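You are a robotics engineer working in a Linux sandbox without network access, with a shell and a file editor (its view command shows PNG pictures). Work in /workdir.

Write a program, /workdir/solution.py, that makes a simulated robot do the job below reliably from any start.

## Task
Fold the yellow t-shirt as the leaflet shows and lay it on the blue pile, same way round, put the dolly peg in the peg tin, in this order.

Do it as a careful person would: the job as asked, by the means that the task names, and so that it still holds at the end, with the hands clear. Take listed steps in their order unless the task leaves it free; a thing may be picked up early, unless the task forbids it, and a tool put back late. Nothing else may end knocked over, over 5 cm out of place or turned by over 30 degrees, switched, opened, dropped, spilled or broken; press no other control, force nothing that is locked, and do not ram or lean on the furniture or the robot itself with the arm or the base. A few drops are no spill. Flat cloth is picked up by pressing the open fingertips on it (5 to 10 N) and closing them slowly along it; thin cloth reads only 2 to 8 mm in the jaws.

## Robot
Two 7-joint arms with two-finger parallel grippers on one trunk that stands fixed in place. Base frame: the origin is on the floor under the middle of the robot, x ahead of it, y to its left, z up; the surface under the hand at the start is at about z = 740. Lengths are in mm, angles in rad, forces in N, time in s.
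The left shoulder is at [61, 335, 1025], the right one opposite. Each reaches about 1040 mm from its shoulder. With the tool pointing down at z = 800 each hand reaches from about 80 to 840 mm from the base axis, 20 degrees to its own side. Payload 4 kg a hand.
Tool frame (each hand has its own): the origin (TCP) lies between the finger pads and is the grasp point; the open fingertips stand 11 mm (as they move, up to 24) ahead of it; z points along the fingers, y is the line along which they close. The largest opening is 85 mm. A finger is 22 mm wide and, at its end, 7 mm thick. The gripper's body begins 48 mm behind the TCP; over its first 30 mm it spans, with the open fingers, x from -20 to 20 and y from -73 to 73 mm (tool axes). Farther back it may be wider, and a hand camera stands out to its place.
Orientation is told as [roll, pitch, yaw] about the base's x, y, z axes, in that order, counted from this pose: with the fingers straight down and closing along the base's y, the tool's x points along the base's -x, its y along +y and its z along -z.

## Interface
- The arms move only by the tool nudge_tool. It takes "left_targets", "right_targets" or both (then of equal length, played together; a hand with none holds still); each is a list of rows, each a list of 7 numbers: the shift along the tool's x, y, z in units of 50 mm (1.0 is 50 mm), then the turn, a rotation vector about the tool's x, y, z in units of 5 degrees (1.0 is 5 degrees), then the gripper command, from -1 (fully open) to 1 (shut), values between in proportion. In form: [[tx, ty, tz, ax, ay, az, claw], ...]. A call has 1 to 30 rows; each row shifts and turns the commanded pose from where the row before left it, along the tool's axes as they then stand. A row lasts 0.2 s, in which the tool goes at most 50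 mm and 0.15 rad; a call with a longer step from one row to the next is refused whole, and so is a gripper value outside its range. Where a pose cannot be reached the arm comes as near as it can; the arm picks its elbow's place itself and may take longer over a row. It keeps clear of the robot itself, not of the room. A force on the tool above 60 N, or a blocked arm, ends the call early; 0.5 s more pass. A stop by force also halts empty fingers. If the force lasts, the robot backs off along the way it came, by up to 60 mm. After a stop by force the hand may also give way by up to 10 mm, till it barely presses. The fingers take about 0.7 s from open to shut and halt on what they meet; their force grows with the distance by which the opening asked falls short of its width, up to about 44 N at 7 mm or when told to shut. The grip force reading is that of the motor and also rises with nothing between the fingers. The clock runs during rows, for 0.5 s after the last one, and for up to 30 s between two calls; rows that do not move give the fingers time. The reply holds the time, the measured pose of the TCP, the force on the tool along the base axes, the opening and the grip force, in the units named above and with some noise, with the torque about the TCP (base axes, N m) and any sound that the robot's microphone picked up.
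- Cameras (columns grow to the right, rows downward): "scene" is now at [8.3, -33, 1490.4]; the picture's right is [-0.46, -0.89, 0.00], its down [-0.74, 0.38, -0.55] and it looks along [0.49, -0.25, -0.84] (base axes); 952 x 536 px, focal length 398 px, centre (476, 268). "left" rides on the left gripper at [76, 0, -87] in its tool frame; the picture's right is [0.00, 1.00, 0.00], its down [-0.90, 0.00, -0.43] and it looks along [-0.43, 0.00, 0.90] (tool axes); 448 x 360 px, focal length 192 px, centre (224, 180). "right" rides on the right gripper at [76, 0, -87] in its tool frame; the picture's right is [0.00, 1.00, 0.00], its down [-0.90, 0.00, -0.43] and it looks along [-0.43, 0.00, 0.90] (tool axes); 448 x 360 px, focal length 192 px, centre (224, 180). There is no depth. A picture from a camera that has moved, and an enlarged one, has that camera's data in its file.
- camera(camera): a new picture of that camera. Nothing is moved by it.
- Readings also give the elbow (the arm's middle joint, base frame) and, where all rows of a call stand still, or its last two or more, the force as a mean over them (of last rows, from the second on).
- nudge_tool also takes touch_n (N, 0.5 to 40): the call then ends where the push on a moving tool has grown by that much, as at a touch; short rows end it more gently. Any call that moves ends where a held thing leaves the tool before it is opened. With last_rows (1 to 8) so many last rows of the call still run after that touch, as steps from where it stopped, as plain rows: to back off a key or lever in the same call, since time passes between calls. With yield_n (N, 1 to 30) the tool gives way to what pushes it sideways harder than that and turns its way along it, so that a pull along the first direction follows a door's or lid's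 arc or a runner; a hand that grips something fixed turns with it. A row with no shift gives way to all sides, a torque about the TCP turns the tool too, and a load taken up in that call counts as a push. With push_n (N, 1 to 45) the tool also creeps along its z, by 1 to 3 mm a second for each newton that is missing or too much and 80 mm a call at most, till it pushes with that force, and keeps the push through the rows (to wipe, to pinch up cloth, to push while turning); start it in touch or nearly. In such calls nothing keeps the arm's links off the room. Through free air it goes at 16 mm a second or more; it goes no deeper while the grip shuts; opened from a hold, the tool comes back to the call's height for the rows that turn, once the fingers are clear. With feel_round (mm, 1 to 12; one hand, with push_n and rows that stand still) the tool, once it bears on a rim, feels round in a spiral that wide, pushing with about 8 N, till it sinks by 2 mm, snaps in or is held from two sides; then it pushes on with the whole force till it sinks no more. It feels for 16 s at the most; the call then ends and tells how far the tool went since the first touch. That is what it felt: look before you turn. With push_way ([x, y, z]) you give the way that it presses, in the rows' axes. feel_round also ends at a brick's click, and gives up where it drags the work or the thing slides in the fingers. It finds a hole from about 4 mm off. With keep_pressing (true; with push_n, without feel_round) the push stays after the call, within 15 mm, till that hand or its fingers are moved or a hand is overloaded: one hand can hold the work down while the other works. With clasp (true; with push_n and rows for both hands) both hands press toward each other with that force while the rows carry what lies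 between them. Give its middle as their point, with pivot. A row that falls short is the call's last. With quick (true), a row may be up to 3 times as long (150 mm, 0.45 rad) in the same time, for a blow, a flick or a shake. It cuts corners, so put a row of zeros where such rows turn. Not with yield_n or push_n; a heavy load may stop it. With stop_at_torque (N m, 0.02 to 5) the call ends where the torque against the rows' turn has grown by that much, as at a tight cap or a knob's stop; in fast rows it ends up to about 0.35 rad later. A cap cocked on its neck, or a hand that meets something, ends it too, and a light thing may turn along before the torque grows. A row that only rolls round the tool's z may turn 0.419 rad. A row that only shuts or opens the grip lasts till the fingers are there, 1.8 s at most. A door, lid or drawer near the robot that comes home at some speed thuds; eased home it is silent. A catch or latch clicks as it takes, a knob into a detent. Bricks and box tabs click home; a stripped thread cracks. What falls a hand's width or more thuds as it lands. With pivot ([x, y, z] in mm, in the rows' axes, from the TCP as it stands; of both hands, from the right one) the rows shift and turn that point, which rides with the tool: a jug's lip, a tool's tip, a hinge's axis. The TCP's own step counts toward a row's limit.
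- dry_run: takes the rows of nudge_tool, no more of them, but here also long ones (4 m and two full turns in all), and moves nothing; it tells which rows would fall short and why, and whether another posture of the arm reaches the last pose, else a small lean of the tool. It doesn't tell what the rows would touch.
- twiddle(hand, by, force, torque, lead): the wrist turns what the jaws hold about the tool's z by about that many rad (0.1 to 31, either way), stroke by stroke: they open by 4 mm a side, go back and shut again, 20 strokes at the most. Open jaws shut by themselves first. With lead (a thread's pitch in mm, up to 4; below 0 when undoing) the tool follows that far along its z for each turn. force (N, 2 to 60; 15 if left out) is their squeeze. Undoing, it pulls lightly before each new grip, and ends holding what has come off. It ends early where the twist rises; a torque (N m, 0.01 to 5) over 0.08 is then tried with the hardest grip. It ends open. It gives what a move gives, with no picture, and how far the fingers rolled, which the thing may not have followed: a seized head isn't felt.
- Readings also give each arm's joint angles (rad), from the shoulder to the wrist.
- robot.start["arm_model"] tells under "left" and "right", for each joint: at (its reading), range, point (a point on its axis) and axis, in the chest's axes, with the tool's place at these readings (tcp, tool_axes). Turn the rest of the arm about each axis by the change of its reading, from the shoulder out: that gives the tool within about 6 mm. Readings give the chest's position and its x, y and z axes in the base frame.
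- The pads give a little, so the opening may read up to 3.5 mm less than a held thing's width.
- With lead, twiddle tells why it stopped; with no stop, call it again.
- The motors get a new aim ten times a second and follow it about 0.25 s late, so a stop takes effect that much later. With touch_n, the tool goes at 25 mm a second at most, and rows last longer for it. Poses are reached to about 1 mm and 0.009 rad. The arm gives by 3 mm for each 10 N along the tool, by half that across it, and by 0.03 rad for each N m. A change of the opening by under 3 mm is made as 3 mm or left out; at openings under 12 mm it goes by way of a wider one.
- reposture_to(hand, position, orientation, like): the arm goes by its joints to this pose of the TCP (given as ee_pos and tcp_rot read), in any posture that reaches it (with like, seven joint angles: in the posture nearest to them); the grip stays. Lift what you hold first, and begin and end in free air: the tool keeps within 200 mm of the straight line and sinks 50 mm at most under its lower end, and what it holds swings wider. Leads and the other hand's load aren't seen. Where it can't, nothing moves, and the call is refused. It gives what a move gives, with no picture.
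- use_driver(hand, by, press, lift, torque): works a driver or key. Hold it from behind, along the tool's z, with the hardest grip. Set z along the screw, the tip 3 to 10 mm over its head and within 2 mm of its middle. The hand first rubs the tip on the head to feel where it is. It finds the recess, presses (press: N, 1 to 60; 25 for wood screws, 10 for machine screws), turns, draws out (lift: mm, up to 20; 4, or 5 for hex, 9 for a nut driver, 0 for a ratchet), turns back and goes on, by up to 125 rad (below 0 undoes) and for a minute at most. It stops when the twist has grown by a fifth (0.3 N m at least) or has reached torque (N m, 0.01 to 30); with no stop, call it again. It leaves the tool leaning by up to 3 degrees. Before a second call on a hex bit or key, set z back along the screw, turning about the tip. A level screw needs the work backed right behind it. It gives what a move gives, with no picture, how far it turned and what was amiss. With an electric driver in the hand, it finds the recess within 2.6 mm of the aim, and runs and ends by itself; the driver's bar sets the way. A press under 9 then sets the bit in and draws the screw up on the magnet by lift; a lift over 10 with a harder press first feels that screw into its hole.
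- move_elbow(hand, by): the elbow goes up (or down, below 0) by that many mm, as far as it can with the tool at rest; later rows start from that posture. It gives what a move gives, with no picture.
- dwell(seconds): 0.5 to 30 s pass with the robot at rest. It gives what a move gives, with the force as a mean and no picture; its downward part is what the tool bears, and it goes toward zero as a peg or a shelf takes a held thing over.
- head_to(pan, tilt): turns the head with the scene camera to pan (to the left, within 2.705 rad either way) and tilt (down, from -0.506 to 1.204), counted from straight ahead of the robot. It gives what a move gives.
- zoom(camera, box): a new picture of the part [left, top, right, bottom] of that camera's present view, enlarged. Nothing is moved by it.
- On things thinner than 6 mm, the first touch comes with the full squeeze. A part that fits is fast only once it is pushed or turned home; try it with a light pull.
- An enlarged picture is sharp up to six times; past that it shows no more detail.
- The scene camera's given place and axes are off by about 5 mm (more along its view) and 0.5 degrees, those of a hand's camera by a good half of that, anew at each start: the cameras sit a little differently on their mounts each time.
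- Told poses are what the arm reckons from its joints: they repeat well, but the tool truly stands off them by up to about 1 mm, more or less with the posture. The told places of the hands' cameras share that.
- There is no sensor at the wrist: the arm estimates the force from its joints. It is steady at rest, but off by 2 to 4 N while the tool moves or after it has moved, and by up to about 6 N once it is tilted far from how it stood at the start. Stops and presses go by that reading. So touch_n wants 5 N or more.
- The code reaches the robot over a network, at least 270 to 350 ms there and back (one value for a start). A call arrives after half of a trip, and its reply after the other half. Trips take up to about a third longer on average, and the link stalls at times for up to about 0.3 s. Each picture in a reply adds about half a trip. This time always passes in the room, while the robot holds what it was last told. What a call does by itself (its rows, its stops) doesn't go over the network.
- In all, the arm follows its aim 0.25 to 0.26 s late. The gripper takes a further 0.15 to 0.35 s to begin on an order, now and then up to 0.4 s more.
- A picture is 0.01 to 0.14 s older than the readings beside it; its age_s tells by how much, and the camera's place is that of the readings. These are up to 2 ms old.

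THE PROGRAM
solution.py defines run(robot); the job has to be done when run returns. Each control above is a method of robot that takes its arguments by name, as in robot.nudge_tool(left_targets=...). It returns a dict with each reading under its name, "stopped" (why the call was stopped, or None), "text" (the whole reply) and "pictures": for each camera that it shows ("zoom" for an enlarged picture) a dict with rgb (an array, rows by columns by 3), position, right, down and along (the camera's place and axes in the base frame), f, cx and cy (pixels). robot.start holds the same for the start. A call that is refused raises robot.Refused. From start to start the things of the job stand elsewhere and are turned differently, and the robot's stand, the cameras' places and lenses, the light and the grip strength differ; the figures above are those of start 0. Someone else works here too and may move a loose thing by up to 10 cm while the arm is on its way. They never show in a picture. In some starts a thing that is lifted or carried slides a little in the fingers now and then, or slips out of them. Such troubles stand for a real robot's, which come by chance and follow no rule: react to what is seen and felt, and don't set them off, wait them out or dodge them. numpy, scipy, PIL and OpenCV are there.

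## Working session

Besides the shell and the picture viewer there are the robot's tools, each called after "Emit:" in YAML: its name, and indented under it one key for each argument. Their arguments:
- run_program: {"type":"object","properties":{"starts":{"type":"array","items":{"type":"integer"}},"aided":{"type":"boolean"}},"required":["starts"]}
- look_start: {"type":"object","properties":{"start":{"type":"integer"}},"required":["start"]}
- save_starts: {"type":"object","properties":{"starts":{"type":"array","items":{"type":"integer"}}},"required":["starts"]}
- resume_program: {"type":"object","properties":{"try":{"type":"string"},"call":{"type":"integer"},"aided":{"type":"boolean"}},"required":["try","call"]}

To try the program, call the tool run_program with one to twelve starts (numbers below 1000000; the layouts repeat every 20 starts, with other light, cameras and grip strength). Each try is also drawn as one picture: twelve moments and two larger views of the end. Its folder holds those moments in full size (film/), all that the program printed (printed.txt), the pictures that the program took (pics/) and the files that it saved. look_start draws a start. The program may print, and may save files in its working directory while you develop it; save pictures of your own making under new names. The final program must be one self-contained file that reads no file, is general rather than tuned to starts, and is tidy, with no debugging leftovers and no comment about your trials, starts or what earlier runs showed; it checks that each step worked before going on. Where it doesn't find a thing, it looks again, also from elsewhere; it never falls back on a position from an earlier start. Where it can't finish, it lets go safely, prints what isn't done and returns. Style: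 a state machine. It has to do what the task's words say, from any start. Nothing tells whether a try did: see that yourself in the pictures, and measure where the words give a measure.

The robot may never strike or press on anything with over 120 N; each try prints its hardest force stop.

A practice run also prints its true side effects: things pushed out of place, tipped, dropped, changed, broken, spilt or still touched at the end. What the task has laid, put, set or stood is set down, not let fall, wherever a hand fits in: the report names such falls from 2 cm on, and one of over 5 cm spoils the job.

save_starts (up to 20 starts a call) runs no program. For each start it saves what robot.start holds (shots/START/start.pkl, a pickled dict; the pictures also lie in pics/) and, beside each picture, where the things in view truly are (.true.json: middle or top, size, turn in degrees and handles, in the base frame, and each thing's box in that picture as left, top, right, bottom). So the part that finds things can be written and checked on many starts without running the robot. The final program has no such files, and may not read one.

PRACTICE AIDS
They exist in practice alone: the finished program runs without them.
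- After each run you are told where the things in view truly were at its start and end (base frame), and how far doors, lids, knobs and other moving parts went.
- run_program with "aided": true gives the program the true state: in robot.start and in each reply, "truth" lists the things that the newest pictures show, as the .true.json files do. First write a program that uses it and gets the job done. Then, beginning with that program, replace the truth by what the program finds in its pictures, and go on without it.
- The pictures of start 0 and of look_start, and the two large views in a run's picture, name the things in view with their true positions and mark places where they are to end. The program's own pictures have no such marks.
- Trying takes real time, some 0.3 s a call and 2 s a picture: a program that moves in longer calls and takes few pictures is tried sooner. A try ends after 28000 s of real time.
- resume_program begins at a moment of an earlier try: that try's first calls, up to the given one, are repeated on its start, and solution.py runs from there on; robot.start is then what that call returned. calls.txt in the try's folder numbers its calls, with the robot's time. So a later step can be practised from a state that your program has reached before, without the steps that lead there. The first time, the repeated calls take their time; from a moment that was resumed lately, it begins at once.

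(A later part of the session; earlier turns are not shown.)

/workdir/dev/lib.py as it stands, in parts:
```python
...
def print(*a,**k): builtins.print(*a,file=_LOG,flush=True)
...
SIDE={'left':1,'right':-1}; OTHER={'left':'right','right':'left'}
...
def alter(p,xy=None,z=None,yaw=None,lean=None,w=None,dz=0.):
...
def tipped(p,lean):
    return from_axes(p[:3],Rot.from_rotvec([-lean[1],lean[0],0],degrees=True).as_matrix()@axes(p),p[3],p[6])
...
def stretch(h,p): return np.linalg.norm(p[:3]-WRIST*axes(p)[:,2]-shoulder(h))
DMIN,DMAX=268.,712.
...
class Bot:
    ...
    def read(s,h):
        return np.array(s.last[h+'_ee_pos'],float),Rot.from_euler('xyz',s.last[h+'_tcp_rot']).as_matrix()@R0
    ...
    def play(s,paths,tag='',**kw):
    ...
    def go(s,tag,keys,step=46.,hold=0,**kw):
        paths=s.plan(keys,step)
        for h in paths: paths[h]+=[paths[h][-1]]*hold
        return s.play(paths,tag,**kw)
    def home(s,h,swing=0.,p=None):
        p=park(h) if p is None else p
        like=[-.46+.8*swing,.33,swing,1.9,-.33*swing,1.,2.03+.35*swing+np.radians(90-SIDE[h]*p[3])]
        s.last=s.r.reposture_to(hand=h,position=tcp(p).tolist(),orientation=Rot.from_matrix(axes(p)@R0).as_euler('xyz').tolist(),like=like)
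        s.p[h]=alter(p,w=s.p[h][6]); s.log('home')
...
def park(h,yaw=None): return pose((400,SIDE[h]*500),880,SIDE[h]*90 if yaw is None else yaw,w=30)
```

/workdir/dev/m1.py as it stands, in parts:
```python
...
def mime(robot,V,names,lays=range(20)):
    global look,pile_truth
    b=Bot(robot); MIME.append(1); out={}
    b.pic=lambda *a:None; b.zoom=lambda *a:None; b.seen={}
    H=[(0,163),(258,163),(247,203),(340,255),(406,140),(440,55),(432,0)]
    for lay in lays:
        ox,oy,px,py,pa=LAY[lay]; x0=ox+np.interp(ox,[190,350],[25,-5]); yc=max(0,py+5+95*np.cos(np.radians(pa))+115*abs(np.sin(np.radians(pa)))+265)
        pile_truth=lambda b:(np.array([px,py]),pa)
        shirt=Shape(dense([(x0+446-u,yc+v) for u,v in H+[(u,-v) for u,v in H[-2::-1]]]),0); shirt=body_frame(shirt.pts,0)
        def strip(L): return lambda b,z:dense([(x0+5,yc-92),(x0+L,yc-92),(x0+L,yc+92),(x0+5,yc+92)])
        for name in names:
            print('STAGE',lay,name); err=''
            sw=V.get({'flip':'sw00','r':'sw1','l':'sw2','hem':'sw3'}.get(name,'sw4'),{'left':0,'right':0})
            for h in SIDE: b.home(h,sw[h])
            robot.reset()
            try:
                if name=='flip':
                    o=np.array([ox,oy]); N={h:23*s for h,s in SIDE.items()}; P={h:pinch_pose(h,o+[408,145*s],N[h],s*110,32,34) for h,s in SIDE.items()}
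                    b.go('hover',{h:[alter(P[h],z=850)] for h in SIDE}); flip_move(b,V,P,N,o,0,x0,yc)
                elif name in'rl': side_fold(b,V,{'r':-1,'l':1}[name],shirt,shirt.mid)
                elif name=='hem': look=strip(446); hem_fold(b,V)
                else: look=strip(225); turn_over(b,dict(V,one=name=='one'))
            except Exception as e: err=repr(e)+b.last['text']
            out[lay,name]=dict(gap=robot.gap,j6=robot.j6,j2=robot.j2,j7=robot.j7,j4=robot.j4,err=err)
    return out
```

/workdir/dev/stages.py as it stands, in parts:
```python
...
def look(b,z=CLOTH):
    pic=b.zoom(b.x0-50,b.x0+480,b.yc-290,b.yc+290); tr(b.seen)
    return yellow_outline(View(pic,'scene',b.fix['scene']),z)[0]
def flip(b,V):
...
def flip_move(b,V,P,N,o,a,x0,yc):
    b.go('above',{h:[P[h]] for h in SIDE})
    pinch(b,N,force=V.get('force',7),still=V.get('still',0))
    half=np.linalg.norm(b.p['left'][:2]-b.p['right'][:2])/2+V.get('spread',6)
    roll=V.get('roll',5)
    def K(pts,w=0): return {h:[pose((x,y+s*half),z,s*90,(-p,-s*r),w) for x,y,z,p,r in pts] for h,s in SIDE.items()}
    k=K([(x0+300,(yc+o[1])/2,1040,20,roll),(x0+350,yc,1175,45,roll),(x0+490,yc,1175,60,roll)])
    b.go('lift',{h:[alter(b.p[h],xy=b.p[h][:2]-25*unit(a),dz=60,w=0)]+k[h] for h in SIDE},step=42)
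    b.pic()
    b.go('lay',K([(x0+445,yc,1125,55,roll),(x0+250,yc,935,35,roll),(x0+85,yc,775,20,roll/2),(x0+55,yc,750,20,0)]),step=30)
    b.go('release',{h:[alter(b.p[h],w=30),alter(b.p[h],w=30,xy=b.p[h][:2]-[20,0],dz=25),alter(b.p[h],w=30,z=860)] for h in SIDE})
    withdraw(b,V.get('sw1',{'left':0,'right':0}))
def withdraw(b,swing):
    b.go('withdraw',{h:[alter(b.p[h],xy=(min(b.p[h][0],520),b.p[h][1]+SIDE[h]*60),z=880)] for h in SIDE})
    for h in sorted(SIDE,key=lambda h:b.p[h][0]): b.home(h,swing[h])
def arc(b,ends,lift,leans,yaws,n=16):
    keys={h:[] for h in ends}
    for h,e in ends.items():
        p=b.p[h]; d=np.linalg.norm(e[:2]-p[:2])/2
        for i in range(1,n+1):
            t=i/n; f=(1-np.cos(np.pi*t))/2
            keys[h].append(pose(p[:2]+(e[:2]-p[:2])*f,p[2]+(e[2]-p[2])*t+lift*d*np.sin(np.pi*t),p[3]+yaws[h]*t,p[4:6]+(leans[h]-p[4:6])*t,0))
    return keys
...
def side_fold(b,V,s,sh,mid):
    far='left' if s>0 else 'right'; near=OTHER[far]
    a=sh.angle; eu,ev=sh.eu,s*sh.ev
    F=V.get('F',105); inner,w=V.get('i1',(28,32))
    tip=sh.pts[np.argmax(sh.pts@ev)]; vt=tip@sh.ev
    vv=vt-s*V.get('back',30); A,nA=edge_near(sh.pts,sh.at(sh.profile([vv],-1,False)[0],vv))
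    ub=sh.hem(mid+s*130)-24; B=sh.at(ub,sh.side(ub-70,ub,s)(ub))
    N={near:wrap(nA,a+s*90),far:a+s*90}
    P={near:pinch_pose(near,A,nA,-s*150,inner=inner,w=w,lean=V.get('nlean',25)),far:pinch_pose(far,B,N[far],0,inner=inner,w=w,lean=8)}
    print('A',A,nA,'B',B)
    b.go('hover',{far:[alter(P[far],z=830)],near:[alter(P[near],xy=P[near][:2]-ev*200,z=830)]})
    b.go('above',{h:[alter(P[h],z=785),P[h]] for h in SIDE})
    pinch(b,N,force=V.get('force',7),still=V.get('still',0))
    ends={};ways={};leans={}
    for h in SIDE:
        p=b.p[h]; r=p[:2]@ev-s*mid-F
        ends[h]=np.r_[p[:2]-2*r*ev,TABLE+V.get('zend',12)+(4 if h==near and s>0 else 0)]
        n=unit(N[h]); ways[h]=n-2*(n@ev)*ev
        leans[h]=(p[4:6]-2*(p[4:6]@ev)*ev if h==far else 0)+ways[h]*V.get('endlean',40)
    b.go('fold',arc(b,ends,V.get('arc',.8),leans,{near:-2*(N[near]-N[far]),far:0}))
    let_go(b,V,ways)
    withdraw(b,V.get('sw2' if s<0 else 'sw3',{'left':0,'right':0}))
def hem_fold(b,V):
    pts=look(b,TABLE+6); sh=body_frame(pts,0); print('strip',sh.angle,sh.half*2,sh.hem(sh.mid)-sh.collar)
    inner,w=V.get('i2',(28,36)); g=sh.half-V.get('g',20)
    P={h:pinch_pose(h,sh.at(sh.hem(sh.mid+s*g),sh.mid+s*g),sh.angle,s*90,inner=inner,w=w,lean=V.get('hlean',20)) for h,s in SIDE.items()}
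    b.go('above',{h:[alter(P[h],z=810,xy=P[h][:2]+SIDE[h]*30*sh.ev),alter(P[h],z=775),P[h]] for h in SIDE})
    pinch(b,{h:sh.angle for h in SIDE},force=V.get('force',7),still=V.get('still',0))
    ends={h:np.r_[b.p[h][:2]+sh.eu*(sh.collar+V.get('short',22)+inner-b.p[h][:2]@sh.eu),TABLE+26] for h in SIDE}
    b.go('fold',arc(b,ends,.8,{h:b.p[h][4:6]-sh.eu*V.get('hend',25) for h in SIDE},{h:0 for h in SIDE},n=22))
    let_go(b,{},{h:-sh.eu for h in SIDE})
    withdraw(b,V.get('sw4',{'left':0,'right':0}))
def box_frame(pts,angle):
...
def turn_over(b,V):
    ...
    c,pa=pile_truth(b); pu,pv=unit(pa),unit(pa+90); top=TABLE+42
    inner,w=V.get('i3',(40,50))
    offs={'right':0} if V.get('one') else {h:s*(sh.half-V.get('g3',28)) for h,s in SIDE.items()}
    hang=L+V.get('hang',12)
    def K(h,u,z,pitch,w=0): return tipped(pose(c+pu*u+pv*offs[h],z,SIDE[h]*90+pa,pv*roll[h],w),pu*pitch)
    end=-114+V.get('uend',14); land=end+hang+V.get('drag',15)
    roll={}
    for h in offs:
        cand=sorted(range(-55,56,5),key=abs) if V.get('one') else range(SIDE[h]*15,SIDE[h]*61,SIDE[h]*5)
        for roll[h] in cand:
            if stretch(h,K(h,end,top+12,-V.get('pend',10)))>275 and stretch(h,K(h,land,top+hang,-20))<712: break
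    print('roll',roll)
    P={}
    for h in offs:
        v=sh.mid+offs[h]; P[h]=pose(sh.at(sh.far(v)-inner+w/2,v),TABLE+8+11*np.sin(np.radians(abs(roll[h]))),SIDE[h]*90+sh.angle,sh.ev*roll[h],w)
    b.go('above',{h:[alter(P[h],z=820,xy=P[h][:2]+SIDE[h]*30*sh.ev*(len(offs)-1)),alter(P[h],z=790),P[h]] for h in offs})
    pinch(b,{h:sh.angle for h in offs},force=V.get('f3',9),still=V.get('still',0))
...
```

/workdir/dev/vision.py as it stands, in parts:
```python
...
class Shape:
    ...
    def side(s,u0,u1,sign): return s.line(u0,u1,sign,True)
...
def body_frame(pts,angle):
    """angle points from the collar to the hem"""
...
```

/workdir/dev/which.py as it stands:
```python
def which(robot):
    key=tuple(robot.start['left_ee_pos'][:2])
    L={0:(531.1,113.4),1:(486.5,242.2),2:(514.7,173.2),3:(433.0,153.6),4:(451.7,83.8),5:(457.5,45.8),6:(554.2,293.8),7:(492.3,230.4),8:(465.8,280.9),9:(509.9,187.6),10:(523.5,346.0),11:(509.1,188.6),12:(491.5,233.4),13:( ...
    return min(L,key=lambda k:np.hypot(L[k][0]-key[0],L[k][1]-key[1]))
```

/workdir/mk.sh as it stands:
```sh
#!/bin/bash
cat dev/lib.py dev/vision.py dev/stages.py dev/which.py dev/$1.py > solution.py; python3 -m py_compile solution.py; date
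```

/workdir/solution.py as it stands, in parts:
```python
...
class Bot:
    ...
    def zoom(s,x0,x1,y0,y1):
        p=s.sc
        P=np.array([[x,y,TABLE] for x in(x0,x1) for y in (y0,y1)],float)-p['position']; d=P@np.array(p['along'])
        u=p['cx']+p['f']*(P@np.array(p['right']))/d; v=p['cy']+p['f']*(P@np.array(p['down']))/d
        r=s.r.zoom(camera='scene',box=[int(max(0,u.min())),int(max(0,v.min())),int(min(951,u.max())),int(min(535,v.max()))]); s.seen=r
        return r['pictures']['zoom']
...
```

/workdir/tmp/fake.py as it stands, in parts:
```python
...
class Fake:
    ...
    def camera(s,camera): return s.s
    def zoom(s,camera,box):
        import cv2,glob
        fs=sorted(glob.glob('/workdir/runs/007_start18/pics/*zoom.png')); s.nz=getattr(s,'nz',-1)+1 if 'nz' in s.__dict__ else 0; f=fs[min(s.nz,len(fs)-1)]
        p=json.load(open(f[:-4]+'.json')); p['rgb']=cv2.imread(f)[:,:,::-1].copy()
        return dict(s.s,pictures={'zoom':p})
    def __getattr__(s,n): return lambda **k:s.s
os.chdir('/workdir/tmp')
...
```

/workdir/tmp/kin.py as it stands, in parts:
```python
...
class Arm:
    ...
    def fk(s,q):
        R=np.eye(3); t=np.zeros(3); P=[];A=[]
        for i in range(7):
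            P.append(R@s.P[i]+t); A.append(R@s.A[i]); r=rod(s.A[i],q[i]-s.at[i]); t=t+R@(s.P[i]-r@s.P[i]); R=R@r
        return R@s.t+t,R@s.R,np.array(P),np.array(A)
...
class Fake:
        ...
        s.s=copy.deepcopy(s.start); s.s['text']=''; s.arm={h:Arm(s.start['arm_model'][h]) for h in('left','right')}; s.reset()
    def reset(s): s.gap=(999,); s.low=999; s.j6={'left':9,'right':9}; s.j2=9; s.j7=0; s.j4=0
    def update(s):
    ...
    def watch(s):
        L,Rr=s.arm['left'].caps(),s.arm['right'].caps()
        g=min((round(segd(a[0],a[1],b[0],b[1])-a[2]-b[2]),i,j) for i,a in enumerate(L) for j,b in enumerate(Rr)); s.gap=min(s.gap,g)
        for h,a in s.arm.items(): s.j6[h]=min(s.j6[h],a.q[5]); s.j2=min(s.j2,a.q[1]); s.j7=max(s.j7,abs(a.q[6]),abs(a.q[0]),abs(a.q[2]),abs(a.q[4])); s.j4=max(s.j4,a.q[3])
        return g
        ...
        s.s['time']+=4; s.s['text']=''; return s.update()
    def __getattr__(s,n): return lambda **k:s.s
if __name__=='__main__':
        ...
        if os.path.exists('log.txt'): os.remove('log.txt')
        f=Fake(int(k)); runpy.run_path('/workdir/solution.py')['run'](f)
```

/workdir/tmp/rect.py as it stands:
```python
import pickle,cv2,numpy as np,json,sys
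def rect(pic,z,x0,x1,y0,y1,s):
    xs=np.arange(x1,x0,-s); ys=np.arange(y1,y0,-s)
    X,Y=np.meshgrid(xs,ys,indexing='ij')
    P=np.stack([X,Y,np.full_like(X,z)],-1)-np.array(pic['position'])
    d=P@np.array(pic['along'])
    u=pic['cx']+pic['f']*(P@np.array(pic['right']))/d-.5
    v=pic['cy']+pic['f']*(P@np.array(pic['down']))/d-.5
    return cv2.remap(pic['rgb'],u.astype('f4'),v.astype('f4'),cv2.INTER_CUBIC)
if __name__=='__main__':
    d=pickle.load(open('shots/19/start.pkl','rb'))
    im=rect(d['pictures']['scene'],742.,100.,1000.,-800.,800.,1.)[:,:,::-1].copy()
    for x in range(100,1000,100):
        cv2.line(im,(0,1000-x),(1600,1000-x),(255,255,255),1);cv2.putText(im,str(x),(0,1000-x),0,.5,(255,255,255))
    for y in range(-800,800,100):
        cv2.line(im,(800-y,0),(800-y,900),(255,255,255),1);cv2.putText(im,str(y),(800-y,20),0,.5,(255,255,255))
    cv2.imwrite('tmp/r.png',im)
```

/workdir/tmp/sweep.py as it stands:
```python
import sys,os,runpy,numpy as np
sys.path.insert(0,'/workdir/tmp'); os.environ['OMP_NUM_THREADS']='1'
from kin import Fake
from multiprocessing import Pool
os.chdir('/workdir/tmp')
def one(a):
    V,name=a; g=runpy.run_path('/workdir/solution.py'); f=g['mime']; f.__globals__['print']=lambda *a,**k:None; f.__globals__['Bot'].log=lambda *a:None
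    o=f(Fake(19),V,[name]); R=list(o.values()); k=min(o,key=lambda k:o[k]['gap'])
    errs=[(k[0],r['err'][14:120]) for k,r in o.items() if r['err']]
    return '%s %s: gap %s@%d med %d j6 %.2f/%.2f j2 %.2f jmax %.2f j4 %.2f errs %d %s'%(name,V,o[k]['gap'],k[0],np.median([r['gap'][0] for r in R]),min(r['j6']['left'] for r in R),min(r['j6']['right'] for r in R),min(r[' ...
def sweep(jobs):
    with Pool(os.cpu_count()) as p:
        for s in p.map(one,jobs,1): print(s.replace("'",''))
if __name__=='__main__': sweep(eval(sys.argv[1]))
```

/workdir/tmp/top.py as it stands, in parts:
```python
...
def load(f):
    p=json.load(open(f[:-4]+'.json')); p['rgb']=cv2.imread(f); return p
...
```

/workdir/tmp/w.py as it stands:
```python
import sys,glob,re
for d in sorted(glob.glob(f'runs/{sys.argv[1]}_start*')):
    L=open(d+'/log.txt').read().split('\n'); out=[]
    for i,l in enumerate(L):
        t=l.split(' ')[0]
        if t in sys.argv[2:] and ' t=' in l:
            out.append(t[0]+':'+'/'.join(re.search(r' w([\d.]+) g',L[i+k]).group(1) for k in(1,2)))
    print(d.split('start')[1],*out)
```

```bash
cd /workdir && python3 - <<'E'
s=open('tmp/kin.py').read()
s=s.replace("s.gap=min(s.gap,g)","s.gap=min(s.gap,g+(s.tag,)); s.gaps[s.tag]=min(s.gaps.get(s.tag,(999,)),g)\n        if s.tag=='home': s.low=min(s.low,*[a.fk(a.q)[0][2] for a in s.arm.values()])")
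s=s.replace("def reset(s): s.gap","def reset(s): s.gaps={}; s.tag=''; s.gap")
s=s.replace("        q0=a.q\n","        q0=a.q; s.tag='home'\n")
open('tmp/kin.py','w').write(s)
s=open('dev/m1.py').read()
s=s.replace("    b.pic=lambda","    play=b.play\n    def tagged(paths,tag='',**kw): robot.tag=tag; return play(paths,tag,**kw)\n    b.play=tagged\n    b.pic=lambda").replace("dict(gap=robot.gap,","dict(low=robot.low,gaps=robot.gaps,gap=robot.gap,")
open('dev/m1.py','w').write(s)
s=open('tmp/sweep.py').read()
s=s.replace("    return '%s %s: gap %s@%d med %d","    G=' '.join('%s=%d(%d,%d)@%d'%(t,*min(r['gaps'].get(t,(999,0,0))+(k[0],) for k,r in o.items())) for t in R[0]['gaps'] if min(r['gaps'].get(t,(999,))[0] for r in R)<70)\n    return '%s %s: %s low %d").replace("(name,V,o[k]['gap'],k[0],np.median([r['gap'][0] for r in R]),","(name,V,G,min(r['low'] for r in R),")
open('tmp/sweep.py','w').write(s)
E
./mk.sh m1; python3 tmp/sweep.py "[({},n) for n in('r','l','hem','two')]+[({'sw1':{'left':a,'right':b}},'r') for a,b in[(0,-.5),(0,.5),(.5,0),(-.5,0)]]"
```

```text
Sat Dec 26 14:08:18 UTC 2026
r {}: withdraw=49(3,2)@10 home=-41(4,3)@13 low 888 j6 -1.00/0.74 j2 0.07 jmax 2.75 j4 2.46 errs 0 []
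l {}: fold=57(1,2)@6 withdraw=49(3,4)@3 home=-40(3,6)@17 low 888 j6 0.72/-0.98 j2 0.17 jmax 2.76 j4 2.47 errs 0 []
hem {}: above=58(6,6)@0 fold=-16(6,6)@17 release=-20(6,6)@17 withdraw=44(6,6)@17 low 880 j6 -0.57/-0.56 j2 -0.09 jmax 2.91 j4 2.49 errs 0 []
two {}: above=18(6,6)@15 lift=18(6,6)@15 carry=15(6,6)@15 lay=18(6,6)@15 release=18(6,6)@15 low 999 j6 -0.28/0.18 j2 0.11 jmax 3.05 j4 2.39 errs 0 []
r {sw1: {left: 0, right: -0.5}}: withdraw=48(4,3)@3 home=-41(4,3)@13 low 887 j6 -1.00/0.83 j2 0.07 jmax 2.64 j4 2.46 errs 0 []
r {sw1: {left: 0, right: 0.5}}: fold=47(3,1)@3 withdraw=49(3,2)@10 home=-41(4,3)@13 low 879 j6 -1.00/0.69 j2 0.07 jmax 2.89 j4 2.46 errs 0 []
r {sw1: {left: 0.5, right: 0}}: withdraw=49(3,2)@10 home=-40(6,3)@17 low 888 j6 -1.04/0.74 j2 0.02 jmax 3.05 j4 2.49 errs 0 []
r {sw1: {left: -0.5, right: 0}}: withdraw=49(3,2)@10 home=-40(4,3)@13 low 888 j6 -0.91/0.74 j2 0.05 jmax 2.75 j4 2.47 errs 0 []
```

```bash
cd /workdir && python3 - <<'E'
s=open('dev/stages.py').read()
i=s.index("def withdraw"); j=s.index("def arc(")
s=s[:i]+'''def withdraw(b,far=None):
    keys={h:[alter(b.p[h],xy=(min(b.p[h][0],520),b.p[h][1]+SIDE[h]*80),z=880)] for h in SIDE}
    if far: keys[far]=[alter(park(far),yaw=b.p[far][3],w=b.p[far][6])]
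    b.go('withdraw',keys)
    for h in sorted(SIDE,key=lambda h:h==far): b.home(h)
'''+s[j:]
s=s.replace("withdraw(b,V.get('sw1',{'left':0,'right':0}))","withdraw(b)").replace("withdraw(b,V.get('sw2' if s<0 else 'sw3',{'left':0,'right':0}))","withdraw(b,far)").replace("withdraw(b,V.get('sw4',{'left':0,'right':0}))","withdraw(b)")
s=s.replace("sh.angle,s*90,inner=inner,w=w,lean=V.get('hlean',20))","sh.angle,s*270,inner=inner,w=w,lean=V.get('hlean',4))")
s=s.replace("""    b.go('fold',arc(b,ends,.8,{h:b.p[h][4:6]-sh.eu*V.get('hend',25) for h in SIDE},{h:0 for h in SIDE},n=22))""",
"""    for pitch in range(V.get('hend',35),-1,-5):
        E={h:tipped(alter(b.p[h],xy=ends[h][:2],z=ends[h][2]),-sh.eu*pitch) for h in SIDE}
        if min(stretch(h,E[h]) for h in SIDE)>DMIN+5: break
    b.go('fold',arc(b,ends,.8,{h:E[h][4:6] for h in SIDE},{h:E[h][3]-b.p[h][3] for h in SIDE},n=22))""")
s=s.replace("range(SIDE[h]*15,SIDE[h]*61,SIDE[h]*5)","range(SIDE[h]*20,SIDE[h]*61,SIDE[h]*5)")
open('dev/stages.py','w').write(s)
E
./mk.sh m1; python3 tmp/sweep.py "[({},n) for n in('flip','r','l','hem','two')]+[({'hlean':10},'hem')]"
```

```text
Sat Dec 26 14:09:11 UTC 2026
flip {}:  low 900 j6 -0.20/-0.21 j2 0.01 jmax 2.04 j4 2.48 errs 0 []
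r {}:  low 999 j6 -1.00/0.72 j2 0.09 jmax 3.05 j4 2.46 errs 20 [(0, "short withdraw)right short 13 row 11 q [-0.8  0.4 -0.7  1.9  0.4  0.8  3.1]"), (1, "short withdraw)right short 14 row 11 q [-0.8  0.4 -0.6  2.   0.4  0.9  3.1]")]
l {}: fold=57(1,2)@6 low 999 j6 0.72/-0.98 j2 0.17 jmax 3.05 j4 2.47 errs 20 [(0, "short withdraw)left short 13 row 11 q [-0.8  0.4 -0.7  1.9  0.4  0.8  3.1]"), (1, "short withdraw)left short 14 row 11 q [-0.8  0.4 -0.6  2.   0.4  0.9  3.1]")]
hem {}:  low 881 j6 -0.36/-0.44 j2 -0.13 jmax 2.75 j4 2.49 errs 0 []
two {}: above=42(6,6)@10 lift=42(6,6)@10 carry=38(6,6)@15 lay=41(6,6)@13 release=42(6,6)@10 low 999 j6 -0.28/0.18 j2 0.11 jmax 3.05 j4 2.39 errs 0 []
hem {hlean: 10}:  low 885 j6 -0.36/-0.37 j2 -0.13 jmax 2.60 j4 2.49 errs 0 []
```

```bash
cd /workdir && sed -i "s/keys\[far\]=\[alter(park(far),yaw=b.p\[far\]\[3\],w=b.p\[far\]\[6\])\]/keys[far]=[park(far)]/" dev/stages.py && cat > dev/e7.py <<'E'
def run(robot):
    b=Bot(robot); k=which(robot)
    V={19:dict(one=1),
       18:dict(i0=(30,30),i1=(30,30),i3=(40,50)),
       15:dict(i0=(38,40),i1=(24,30),sweep=1,zend=9,i3=(50,60)),
       3:dict(i0=(38,30),i1=(36,28),one=1,i3=(55,65),i2=(36,30)),
       7:dict(i0=(34,36),i1=(32,36),force=10,i3=(32,42)),
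       10:dict(i0=(32,34),still=.05,i1=(28,32),i3=(40,50)),
       8:dict(i0=(36,26),i1=(32,24),i2=(32,24),i3=(48,40)),
       12:dict(i0=(30,40),i1=(30,40),sweep=1,zend=9,one=1,i3=(48,40)),
       1:dict(i0=(34,36),roll=10,gv=160,i1=(32,34),back=45,i3=(40,50),short=12),
       9:dict(i0=(34,36),gv=130,i1=(32,34),force=5,one=1,i3=(70,80),short=12),
       16:dict(i0=(34,36),spread=12,i1=(32,34),endlean=25,i3=(40,50),hang=25),
       17:dict(i0=(34,36),spread=0,i1=(32,34),arc=.6,i3=(40,50),hang=25,drag=30)}[k]
    print(k,V)
    try:
        flip(b,V)
        sh=body_frame(look(b),0); print('flat',sh.angle,sh.mid,sh.half*2,sh.hem(sh.mid)-sh.collar)
        side_fold(b,V,-1,sh,sh.mid); half=sh.half
        sh=body_frame(look(b),0); mid=sh.edge[1](sh.u.max()-150)-half; print('half',sh.angle,mid,sh.edge[-1](sh.u.max()-30)-mid,sh.side(sh.collar+50,sh.collar+150,-1)(sh.collar+100)-mid)
        side_fold(b,V,1,sh,mid)
        hem_fold(b,V)
        turn_over(b,V)
    except Exception as e:
        import traceback; print(traceback.format_exc())
E
./mk.sh m1; python3 tmp/sweep.py "[({},n) for n in('r','l','one')]+[({'sweep':1,'zend':9},'l')]"; ./mk.sh e7; python3 tmp/fake.py 19 18 | cut -c1-300
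```

```text
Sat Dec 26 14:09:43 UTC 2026
r {}:  low 897 j6 -1.00/0.69 j2 0.05 jmax 2.75 j4 2.46 errs 0 []
l {}: fold=57(1,2)@6 low 892 j6 0.70/-0.98 j2 0.14 jmax 2.76 j4 2.47 errs 0 []
one {}:  low 999 j6 0.85/0.07 j2 0.02 jmax 3.05 j4 2.43 errs 1 [(2, "short lift)right short 53 row 7 q [1.1 1.  0.1 0.6 0.3 2.  0.7]")]
l {sweep: 1, zend: 9}: fold=57(1,2)@6 low 882 j6 0.64/-1.00 j2 0.20 jmax 2.76 j4 2.46 errs 0 []
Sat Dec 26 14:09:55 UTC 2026
19 0.0 Traceback (most recent call last):
  File "/workdir/solution.py", line 399, in run
    flip(b,V)
    ~~~~^^^^^
  File "/workdir/solution.py", line 261, in flip
    b.go('hover',{h:[alter(P[h],z=850)] for h in SIDE}); hands+=[View(b.pic(h),h) for h in SIDE]
    ~~~~^^^^^^^^^^^^^^^^^^^^^^^^^^^^^^^^^^^^^^^^^^^^^^^
  File "/workdir/solution.py", line 99, in go
    return s.play(paths,tag,**kw)
           ~~~~~~^^^^^^^^^^^^^^^^
  File "/workdir/solution.py", line 78, in play
    s.last=s.r.nudge_tool(**a,**kw)
           ~~~~~~~~~~~~~~^^^^^^^^^^
  File "/workdir/tmp/fake.py", line 22, in nudge_tool
    r=np.array(r); assert np.linalg.norm(r[:3])<=1.0001 and (np.linalg.norm(r[3:6])*np.radians(5)<=.15 or np.abs(r[:5]).max()<1e-6),r
                          ^^^^^^^^^^^^^^^^^^^^^^^^^^^^^^^^^^^^^^^^^^^^^^^^^^^^^^^^^^^^^^^^^^^^^^^^^^^^^^^^^^^^^^^^^^^^^^^^^^^^^^^^^
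AssertionError: [  1.5   5.    1.7   0.   -0.  -18.4  -0.9]


18 0.0 Traceback (most recent call last):
  File "/workdir/solution.py", line 399, in run
    flip(b,V)
    ~~~~^^^^^
  File "/workdir/solution.py", line 261, in flip
    b.go('hover',{h:[alter(P[h],z=850)] for h in SIDE}); hands+=[View(b.pic(h),h) for h in SIDE]
    ~~~~^^^^^^^^^^^^^^^^^^^^^^^^^^^^^^^^^^^^^^^^^^^^^^^
  File "/workdir/solution.py", line 99, in go
    return s.play(paths,tag,**kw)
           ~~~~~~^^^^^^^^^^^^^^^^
  File "/workdir/solution.py", line 78, in play
    s.last=s.r.nudge_tool(**a,**kw)
           ~~~~~~~~~~~~~~^^^^^^^^^^
  File "/workdir/tmp/fake.py", line 22, in nudge_tool
    r=np.array(r); assert np.linalg.norm(r[:3])<=1.0001 and (np.linalg.norm(r[3:6])*np.radians(5)<=.15 or np.abs(r[:5]).max()<1e-6),r
                          ^^^^^^^^^^^^^^^^^^^^^^^^^^^^^^^^^^^^^^^^^^^^^^^^^^^^^^^^^^^^^^^^^^^^^^^^^^^^^^^^^^^^^^^^^^^^^^^^^^^^^^^^^
AssertionError: [  1.6   5.3   1.7  -0.   -0.  -18.5  -0.9]
```

```bash
cd /workdir && python3 - <<'E'
s=open('tmp/kin.py').read()
s=s.replace("    def __getattr__","""    def zoom(s,camera,box):
        import cv2,glob
        fs=sorted(glob.glob('/workdir/runs/009_start19/pics/*zoom.png')); s.nz=s.__dict__.get('nz',-1)+1; f=fs[min(s.nz,len(fs)-1)]
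        p=json.load(open(f[:-4]+'.json')); p['rgb']=cv2.imread(f)[:,:,::-1].copy()
        return dict(s.s,pictures={'zoom':p})
    def __getattr__""")
s=s.replace("runpy.run_path('/workdir/solution.py')['run'](f)","runpy.run_path('/workdir/solution.py')['run'](f); t=open('log.txt').read(); print(k,round(f.s['time']),f.gap,t[t.find('Traceback'):][-500:] if 'Traceback' in t else 'ok')")
open('tmp/kin.py','w').write(s)
E
python3 tmp/kin.py 19 18 15 3 7 12 | cut -c1-200
```

```text
19 136 (60, 3, 3, 'home') ok
18 136 (42, 6, 6, 'home') ok
15 138 (28, 6, 6, 'home') ok
3 138 (61, 3, 3, 'home') ok
7 136 (55, 6, 6, 'home') ok
12 139 (61, 3, 3, 'home') ok
```

Emit:
run_program:
  starts: [1,3,7,8,9,10,12,15,16,17,18,19]
  aided: true

```text
start 1: the program ran to its end; ended at 64 s after 24 calls; force stops 0; side effects: none; picture: runs/011_start1/film.png
truly, at the start (base frame, mm): yellow t-shirt middle [472.0, 59.0, 742.0], its own corners (two of the hem, then the upper outer ends) [[227.0, 205.0, 742.0], [255.0, -127.0, 742.0], [608.0, -183.0, 743.0], [565.0, 320.0, 743.0]], the middle of its top edge [674.0, 75.0, 742.0], 100% lying open; dolly peg middle [427.0, 313.0, 748.0], turned -19.0 degrees; peg tin top [565.0, -400.0, 744.0], turned -90.0 degrees; peg tin middle [565.0, -400.0, 757.0], turned -90.0 degrees; folded blue t-shirt middle [383.0, -426.0, 771.0], turned -89.0 degrees; folded blue t-shirt middle [382.0, -423.0, 750.0], turned -92.0 degrees; leaflet middle [805.0, -50.0, 873.0], turned -93.0 degrees
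truly, at the end (base frame, mm): yellow t-shirt middle [436.0, 27.0, 745.0], its own corners (two of the hem, then the upper outer ends) [[665.0, 148.0, 742.0], [652.0, -38.0, 759.0], [340.0, 36.0, 759.0], [341.0, 246.0, 753.0]], the middle of its top edge [247.0, 8.0, 742.0], 76% lying open; dolly peg middle [427.0, 313.0, 748.0], turned -19.0 degrees; peg tin top [565.0, -400.0, 744.0], turned -90.0 degrees; folded blue t-shirt middle [383.0, -426.0, 771.0], turned -89.0 degrees; folded blue t-shirt middle [382.0, -423.0, 750.0], turned -92.0 degrees; peg tin middle [565.0, -400.0, 757.0], turned -90.0 degrees

start 3: the program ran to its end; ended at 200 s after 56 calls; force stops 0; side effects: none; picture: runs/011_start3/film.png
truly, at the start (base frame, mm): yellow t-shirt middle [578.0, -29.0, 742.0], its own corners (two of the hem, then the upper outer ends) [[349.0, 140.0, 742.0], [345.0, -193.0, 742.0], [690.0, -283.0, 743.0], [696.0, 222.0, 743.0]], the middle of its top edge [781.0, -32.0, 742.0], 100% lying open; dolly peg middle [383.0, 363.0, 748.0], turned -162.0 degrees; peg tin top [665.0, -500.0, 744.0], turned -90.0 degrees; folded blue t-shirt middle [459.0, -515.0, 771.0], turned -86.0 degrees; folded blue t-shirt middle [460.0, -509.0, 750.0], turned -88.0 degrees; peg tin middle [665.0, -500.0, 757.0], turned -90.0 degrees
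truly, at the end (base frame, mm): yellow t-shirt middle [419.0, -515.0, 797.0], its own corners (two of the hem, then the upper outer ends) [[497.0, -441.0, 794.0], [510.0, -530.0, 788.0], [418.0, -531.0, 786.0], [408.0, -510.0, 786.0]], the middle of its top edge [504.0, -502.0, 786.0], 26% lying open; dolly peg middle [383.0, 363.0, 748.0], turned -162.0 degrees; peg tin top [665.0, -500.0, 744.0], turned -90.0 degrees; folded blue t-shirt middle [459.0, -515.0, 771.0], turned -86.0 degrees; folded blue t-shirt middle [460.0, -509.0, 750.0], turned -88.0 degrees; peg tin middle [665.0, -500.0, 757.0], turned -90.0 degrees

start 7: the program ran to its end; ended at 198 s after 56 calls; force stops 0; side effects: none; picture: runs/011_start7/film.png
truly, at the start (base frame, mm): yellow t-shirt middle [530.0, 24.0, 742.0], its own corners (two of the hem, then the upper outer ends) [[307.0, 202.0, 742.0], [291.0, -131.0, 742.0], [633.0, -233.0, 743.0], [657.0, 271.0, 743.0]], the middle of its top edge [733.0, 15.0, 742.0], 100% lying open; dolly peg middle [452.0, 417.0, 748.0], turned 168.0 degrees; peg tin top [615.0, -400.0, 744.0], turned -90.0 degrees; folded blue t-shirt middle [388.0, -339.0, 771.0], turned -93.0 degrees; folded blue t-shirt middle [386.0, -339.0, 750.0], turned -96.0 degrees; peg tin middle [615.0, -400.0, 757.0], turned -90.0 degrees; leaflet middle [861.0, -151.0, 873.0], turned -86.0 degrees
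truly, at the end (base frame, mm): yellow t-shirt middle [377.0, -335.0, 796.0], its own corners (two of the hem, then the upper outer ends) [[443.0, -293.0, 789.0], [433.0, -394.0, 795.0], [424.0, -296.0, 808.0], [411.0, -362.0, 796.0]], the middle of its top edge [492.0, -336.0, 783.0], 29% lying open; dolly peg middle [452.0, 417.0, 748.0], turned 168.0 degrees; peg tin top [615.0, -400.0, 744.0], turned -90.0 degrees; peg tin middle [615.0, -400.0, 757.0], turned -90.0 degrees; folded blue t-shirt middle [388.0, -339.0, 771.0], turned -93.0 degrees; folded blue t-shirt middle [386.0, -339.0, 750.0], turned -96.0 degrees

start 8: the program ran to its end; ended at 201 s after 56 calls; force stops 0; side effects: none; picture: runs/011_start8/film.png
truly, at the start (base frame, mm): yellow t-shirt middle [439.0, 69.0, 742.0], its own corners (two of the hem, then the upper outer ends) [[212.0, 242.0, 742.0], [203.0, -91.0, 742.0], [547.0, -187.0, 743.0], [561.0, 318.0, 743.0]], the middle of its top edge [642.0, 63.0, 742.0], 100% lying open; dolly peg middle [435.0, 383.0, 748.0], turned -42.0 degrees; peg tin top [565.0, -350.0, 744.0], turned -90.0 degrees; peg tin middle [565.0, -350.0, 757.0], turned -90.0 degrees; folded blue t-shirt middle [378.0, -365.0, 771.0], turned -92.0 degrees; folded blue t-shirt middle [377.0, -363.0, 750.0], turned -94.0 degrees; leaflet middle [811.0, 17.0, 873.0], turned -89.0 degrees
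truly, at the end (base frame, mm): yellow t-shirt middle [347.0, -355.0, 795.0], its own corners (two of the hem, then the upper outer ends) [[449.0, -272.0, 784.0], [402.0, -449.0, 794.0], [358.0, -348.0, 787.0], [362.0, -351.0, 796.0]], the middle of its top edge [471.0, -351.0, 783.0], 32% lying open; dolly peg middle [435.0, 383.0, 748.0], turned -42.0 degrees; peg tin top [565.0, -350.0, 744.0], turned -90.0 degrees; folded blue t-shirt middle [378.0, -365.0, 771.0], turned -92.0 degrees; folded blue t-shirt middle [377.0, -363.0, 750.0], turned -94.0 degrees; peg tin middle [565.0, -350.0, 757.0], turned -90.0 degrees

start 9: the program ran to its end; ended at 196 s after 56 calls; force stops 0; side effects: none; picture: runs/011_start9/film.png
truly, at the start (base frame, mm): yellow t-shirt middle [483.0, 53.0, 742.0], its own corners (two of the hem, then the upper outer ends) [[255.0, 224.0, 742.0], [248.0, -109.0, 742.0], [593.0, -202.0, 743.0], [603.0, 303.0, 743.0]], the middle of its top edge [686.0, 49.0, 742.0], 100% lying open; dolly peg middle [285.0, 287.0, 748.0], turned -123.0 degrees; peg tin top [615.0, -400.0, 744.0], turned -90.0 degrees; folded blue t-shirt middle [403.0, -415.0, 771.0], turned -100.0 degrees; peg tin middle [615.0, -400.0, 757.0], turned -90.0 degrees; folded blue t-shirt middle [401.0, -416.0, 750.0], turned -102.0 degrees; leaflet middle [869.0, -146.0, 873.0], turned -86.0 degrees
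truly, at the end (base frame, mm): yellow t-shirt middle [368.0, -411.0, 799.0], its own corners (two of the hem, then the upper outer ends) [[467.0, -369.0, 790.0], [446.0, -448.0, 805.0], [354.0, -362.0, 804.0], [516.0, -434.0, 784.0]], the middle of its top edge [441.0, -443.0, 806.0], 26% lying open; dolly peg middle [285.0, 287.0, 748.0], turned -123.0 degrees; peg tin top [615.0, -400.0, 744.0], turned -90.0 degrees; folded blue t-shirt middle [402.0, -415.0, 771.0], turned -100.0 degrees; folded blue t-shirt middle [401.0, -416.0, 750.0], turned -102.0 degrees; peg tin middle [615.0, -400.0, 757.0], turned -90.0 degrees

start 10: the program ran to its end; ended at 212 s after 56 calls; force stops 0; side effects: none; picture: runs/011_start10/film.png
truly, at the start (base frame, mm): yellow t-shirt middle [544.0, 109.0, 742.0], its own corners (two of the hem, then the upper outer ends) [[321.0, 287.0, 742.0], [304.0, -46.0, 742.0], [646.0, -149.0, 743.0], [671.0, 355.0, 743.0]], the middle of its top edge [747.0, 98.0, 742.0], 100% lying open; dolly peg middle [463.0, 517.0, 748.0], turned 81.0 degrees; peg tin top [665.0, -350.0, 744.0], turned -90.0 degrees; folded blue t-shirt middle [438.0, -332.0, 771.0], turned -89.0 degrees; folded blue t-shirt middle [436.0, -329.0, 750.0], turned -92.0 degrees; peg tin middle [665.0, -350.0, 757.0], turned -90.0 degrees
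truly, at the end (base frame, mm): yellow t-shirt middle [416.0, -336.0, 793.0], its own corners (two of the hem, then the upper outer ends) [[504.0, -281.0, 789.0], [504.0, -379.0, 787.0], [470.0, -293.0, 797.0], [452.0, -373.0, 793.0]], the middle of its top edge [532.0, -343.0, 783.0], 30% lying open; dolly peg middle [463.0, 517.0, 748.0], turned 81.0 degrees; peg tin top [665.0, -350.0, 744.0], turned -90.0 degrees; folded blue t-shirt middle [437.0, -332.0, 771.0], turned -89.0 degrees; folded blue t-shirt middle [436.0, -329.0, 750.0], turned -92.0 degrees

start 12: the program ran to its end; ended at 215 s after 56 calls; force stops 0; side effects: none; picture: runs/011_start12/film.png
truly, at the start (base frame, mm): yellow t-shirt middle [436.0, -6.0, 742.0], its own corners (two of the hem, then the upper outer ends) [[206.0, 163.0, 742.0], [203.0, -170.0, 742.0], [548.0, -260.0, 743.0], [554.0, 245.0, 743.0]], the middle of its top edge [639.0, -8.0, 742.0], 100% lying open; dolly peg middle [317.0, 403.0, 748.0], turned 119.0 degrees; peg tin top [565.0, -400.0, 744.0], turned -90.0 degrees; folded blue t-shirt middle [334.0, -346.0, 771.0], turned -88.0 degrees; peg tin middle [565.0, -400.0, 757.0], turned -90.0 degrees; folded blue t-shirt middle [333.0, -342.0, 750.0], turned -90.0 degrees; leaflet middle [808.0, -13.0, 873.0], turned -89.0 degrees
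truly, at the end (base frame, mm): yellow t-shirt middle [342.0, -359.0, 799.0], its own corners (two of the hem, then the upper outer ends) [[452.0, -318.0, 780.0], [394.0, -366.0, 788.0], [390.0, -311.0, 813.0], [431.0, -411.0, 783.0]], the middle of its top edge [454.0, -372.0, 777.0], 26% lying open; dolly peg middle [317.0, 403.0, 748.0], turned 119.0 degrees; peg tin top [565.0, -400.0, 744.0], turned -90.0 degrees; peg tin middle [565.0, -400.0, 757.0], turned -90.0 degrees; folded blue t-shirt middle [334.0, -346.0, 771.0], turned -88.0 degrees; bar of soap middle [840.0, -550.0, 755.0], turned -96.0 degrees; folded blue t-shirt middle [333.0, -342.0, 750.0], turned -90.0 degrees

start 15: the program ran to its end; ended at 212 s after 56 calls; force stops 0; side effects: none; picture: runs/011_start15/film.png
truly, at the start (base frame, mm): yellow t-shirt middle [466.0, 60.0, 742.0], its own corners (two of the hem, then the upper outer ends) [[235.0, 226.0, 742.0], [235.0, -107.0, 742.0], [581.0, -193.0, 743.0], [581.0, 312.0, 743.0]], the middle of its top edge [669.0, 60.0, 742.0], 100% lying open; dolly peg middle [367.0, 401.0, 748.0], turned -172.0 degrees; peg tin top [565.0, -350.0, 744.0], turned -90.0 degrees; folded blue t-shirt middle [367.0, -334.0, 771.0], turned -69.0 degrees; folded blue t-shirt middle [365.0, -330.0, 750.0], turned -72.0 degrees; peg tin middle [565.0, -350.0, 757.0], turned -90.0 degrees; leaflet middle [816.0, -55.0, 873.0], turned -91.0 degrees
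truly, at the end (base frame, mm): yellow t-shirt middle [338.0, -343.0, 797.0], its own corners (two of the hem, then the upper outer ends) [[397.0, -284.0, 793.0], [414.0, -387.0, 798.0], [389.0, -288.0, 804.0], [381.0, -383.0, 806.0]], the middle of its top edge [427.0, -275.0, 784.0], 28% lying open; dolly peg middle [367.0, 401.0, 748.0], turned -172.0 degrees; peg tin top [565.0, -350.0, 744.0], turned -90.0 degrees; peg tin middle [565.0, -350.0, 757.0], turned -90.0 degrees; folded blue t-shirt middle [367.0, -334.0, 771.0], turned -69.0 degrees; folded blue t-shirt middle [365.0, -330.0, 750.0], turned -72.0 degrees

start 16: the program ran to its end; ended at 213 s after 56 calls; force stops 0; side effects: none; picture: runs/011_start16/film.png
truly, at the start (base frame, mm): yellow t-shirt middle [458.0, -29.0, 742.0], its own corners (two of the hem, then the upper outer ends) [[220.0, 128.0, 742.0], [234.0, -205.0, 742.0], [583.0, -276.0, 743.0], [562.0, 228.0, 743.0]], the middle of its top edge [661.0, -21.0, 742.0], 100% lying open; dolly peg middle [391.0, 320.0, 748.0], turned 38.0 degrees; peg tin top [565.0, -450.0, 744.0], turned -90.0 degrees; peg tin middle [565.0, -450.0, 757.0], turned -90.0 degrees; folded blue t-shirt middle [366.0, -467.0, 771.0], turned -101.0 degrees; folded blue t-shirt middle [365.0, -467.0, 750.0], turned -104.0 degrees; leaflet middle [802.0, -50.0, 873.0], turned -89.0 degrees
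truly, at the end (base frame, mm): yellow t-shirt middle [351.0, -457.0, 793.0], its own corners (two of the hem, then the upper outer ends) [[434.0, -401.0, 795.0], [424.0, -539.0, 789.0], [379.0, -429.0, 791.0], [422.0, -462.0, 797.0]], the middle of its top edge [462.0, -493.0, 783.0], 31% lying open; dolly peg middle [391.0, 320.0, 748.0], turned 38.0 degrees; peg tin top [565.0, -450.0, 744.0], turned -90.0 degrees; folded blue t-shirt middle [366.0, -467.0, 771.0], turned -101.0 degrees; peg tin middle [565.0, -450.0, 757.0], turned -90.0 degrees; folded blue t-shirt middle [365.0, -467.0, 750.0], turned -104.0 degrees; bar of soap middle [840.0, -600.0, 755.0], turned -96.0 degrees

start 17: the program ran to its end; ended at 205 s after 56 calls; force stops 0; side effects: none; picture: runs/011_start17/film.png
truly, at the start (base frame, mm): yellow t-shirt middle [420.0, 73.0, 742.0], its own corners (two of the hem, then the upper outer ends) [[189.0, 240.0, 742.0], [188.0, -93.0, 742.0], [534.0, -180.0, 743.0], [536.0, 325.0, 743.0]], the middle of its top edge [623.0, 72.0, 742.0], 100% lying open; dolly peg middle [327.0, 361.0, 748.0], turned 110.0 degrees; peg tin top [565.0, -350.0, 744.0], turned -90.0 degrees; peg tin middle [565.0, -350.0, 757.0], turned -90.0 degrees; leaflet middle [824.0, 8.0, 873.0], turned -88.0 degrees; folded blue t-shirt middle [352.0, -393.0, 771.0], turned -94.0 degrees; folded blue t-shirt middle [350.0, -394.0, 750.0], turned -97.0 degrees
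truly, at the end (base frame, mm): yellow t-shirt middle [329.0, -384.0, 795.0], its own corners (two of the hem, then the upper outer ends) [[422.0, -320.0, 784.0], [400.0, -441.0, 793.0], [384.0, -393.0, 788.0], [366.0, -363.0, 786.0]], the middle of its top edge [444.0, -385.0, 783.0], 30% lying open; dolly peg middle [327.0, 361.0, 748.0], turned 110.0 degrees; peg tin top [565.0, -350.0, 744.0], turned -90.0 degrees; folded blue t-shirt middle [350.0, -394.0, 750.0], turned -97.0 degrees; peg tin middle [565.0, -350.0, 757.0], turned -90.0 degrees

start 18: the program ran to its end; ended at 209 s after 57 calls; force stops 0; side effects: none; picture: runs/011_start18/film.png
truly, at the start (base frame, mm): yellow t-shirt middle [497.0, -7.0, 742.0], its own corners (two of the hem, then the upper outer ends) [[266.0, 159.0, 742.0], [266.0, -174.0, 742.0], [612.0, -260.0, 743.0], [612.0, 245.0, 743.0]], the middle of its top edge [700.0, -7.0, 742.0], 100% lying open; dolly peg middle [459.0, 395.0, 748.0], turned -46.0 degrees; peg tin top [615.0, -400.0, 744.0], turned -90.0 degrees; folded blue t-shirt middle [380.0, -356.0, 771.0], turned -90.0 degrees; folded blue t-shirt middle [379.0, -354.0, 750.0], turned -93.0 degrees; peg tin middle [615.0, -400.0, 757.0], turned -90.0 degrees; leaflet middle [879.0, 7.0, 873.0], turned -90.0 degrees
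truly, at the end (base frame, mm): yellow t-shirt middle [354.0, -365.0, 794.0], its own corners (two of the hem, then the upper outer ends) [[438.0, -330.0, 789.0], [433.0, -422.0, 786.0], [409.0, -332.0, 802.0], [381.0, -399.0, 792.0]], the middle of its top edge [466.0, -364.0, 783.0], 29% lying open; dolly peg middle [459.0, 395.0, 748.0], turned -46.0 degrees; peg tin top [615.0, -400.0, 744.0], turned -90.0 degrees; peg tin middle [615.0, -400.0, 757.0], turned -90.0 degrees; folded blue t-shirt middle [380.0, -356.0, 771.0], turned -90.0 degrees; folded blue t-shirt middle [379.0, -354.0, 750.0], turned -93.0 degrees

start 19: the program ran to its end; ended at 211 s after 57 calls; force stops 0; side effects: none; picture: runs/011_start19/film.png
truly, at the start (base frame, mm): yellow t-shirt middle [483.0, 37.0, 742.0], its own corners (two of the hem, then the upper outer ends) [[252.0, 203.0, 742.0], [252.0, -130.0, 742.0], [598.0, -216.0, 743.0], [598.0, 289.0, 743.0]], the middle of its top edge [686.0, 37.0, 742.0], 100% lying open; dolly peg middle [495.0, 409.0, 748.0], turned 167.0 degrees; peg tin top [615.0, -400.0, 744.0], turned -90.0 degrees; folded blue t-shirt middle [388.0, -406.0, 771.0], turned -88.0 degrees; peg tin middle [615.0, -400.0, 757.0], turned -90.0 degrees; folded blue t-shirt middle [386.0, -402.0, 750.0], turned -91.0 degrees; leaflet middle [862.0, 52.0, 873.0], turned -90.0 degrees
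truly, at the end (base frame, mm): yellow t-shirt middle [372.0, -404.0, 798.0], its own corners (two of the hem, then the upper outer ends) [[440.0, -358.0, 794.0], [448.0, -413.0, 790.0], [430.0, -365.0, 807.0], [413.0, -412.0, 790.0]], the middle of its top edge [467.0, -422.0, 795.0], 24% lying open; dolly peg middle [495.0, 409.0, 748.0], turned 167.0 degrees; peg tin top [615.0, -400.0, 744.0], turned -90.0 degrees; folded blue t-shirt middle [387.0, -406.0, 771.0], turned -88.0 degrees; folded blue t-shirt middle [386.0, -402.0, 750.0], turned -91.0 degrees; peg tin middle [615.0, -400.0, 757.0], turned -90.0 degrees
```

```bash
cd /workdir; python3 tmp/w.py 011 pinch lift; for d in runs/011_start*; do grep -E "TEXT|^[A-Za-z]*Error|^Refused" $d/log.txt | sed "s/^/${d#*start} /; s/out of reach, approached as far as the arm can//; s/the commanded pose is now the measured one//" | cut -c1-170 | head -3; done; python3 tmp/top.py 011 1900 1.9
```

```text
1 p:2.8/2.8 l:2.8/2.8 p:2.8/2.5
10 p:6.8/3.4 l:3.0/3.4 p:2.7/3.4 p:5.3/2.7 p:6.5/5.3 p:8.0/8.4 l:7.6/7.6
12 p:3.6/3.6 l:3.2/3.6 p:3.6/2.4 p:2.8/2.8 p:7.6/7.6 p:22.4/8.0 l:22.4/4.4
15 p:8.7/3.2 l:2.5/3.2 p:2.9/2.9 p:6.5/2.5 p:7.6/2.9 p:8.4/8.4 l:7.6/7.6
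16 p:5.6/2.8 l:2.8/2.8 p:2.8/5.9 p:5.3/3.1 p:6.8/6.5 p:7.1/7.8 l:6.8/7.1
17 p:6.5/6.5 l:3.1/3.1 p:2.4/2.4 p:5.2/3.1 p:4.0/5.2 p:7.9/7.2 l:7.6/7.2
18 p:3.4/3.4 l:3.0/3.0 p:5.7/5.7 p:6.5/5.3 p:6.5/1.9 p:6.8/7.6 l:6.5/6.8
19 p:5.5/5.2 l:3.2/4.5 p:2.8/4.0 p:5.2/4.8 p:6.0/6.5 p:21.5/6.0 l:21.5/5.2
3 p:3.1/3.6 l:3.1/3.1 p:6.5/3.1 p:2.9/3.1 p:6.0/5.7 p:22.1/7.3 l:22.1/6.8
7 p:8.0/8.0 l:3.0/2.7 p:2.7/3.4 p:3.0/2.7 p:7.2/7.6 p:6.5/5.3 l:6.5/5.3
8 p:3.5/2.9 l:3.2/2.9 p:2.3/2.3 p:2.3/5.2 p:4.1/1.2 p:6.4/6.4 l:6.1/6.1
9 p:3.7/3.2 l:3.2/3.2 p:2.8/3.2 p:2.3/2.8 p:3.2/3.2 p:22.3/7.6 l:22.3/7.1
1 Refused: it found no way there; nothing moved
```

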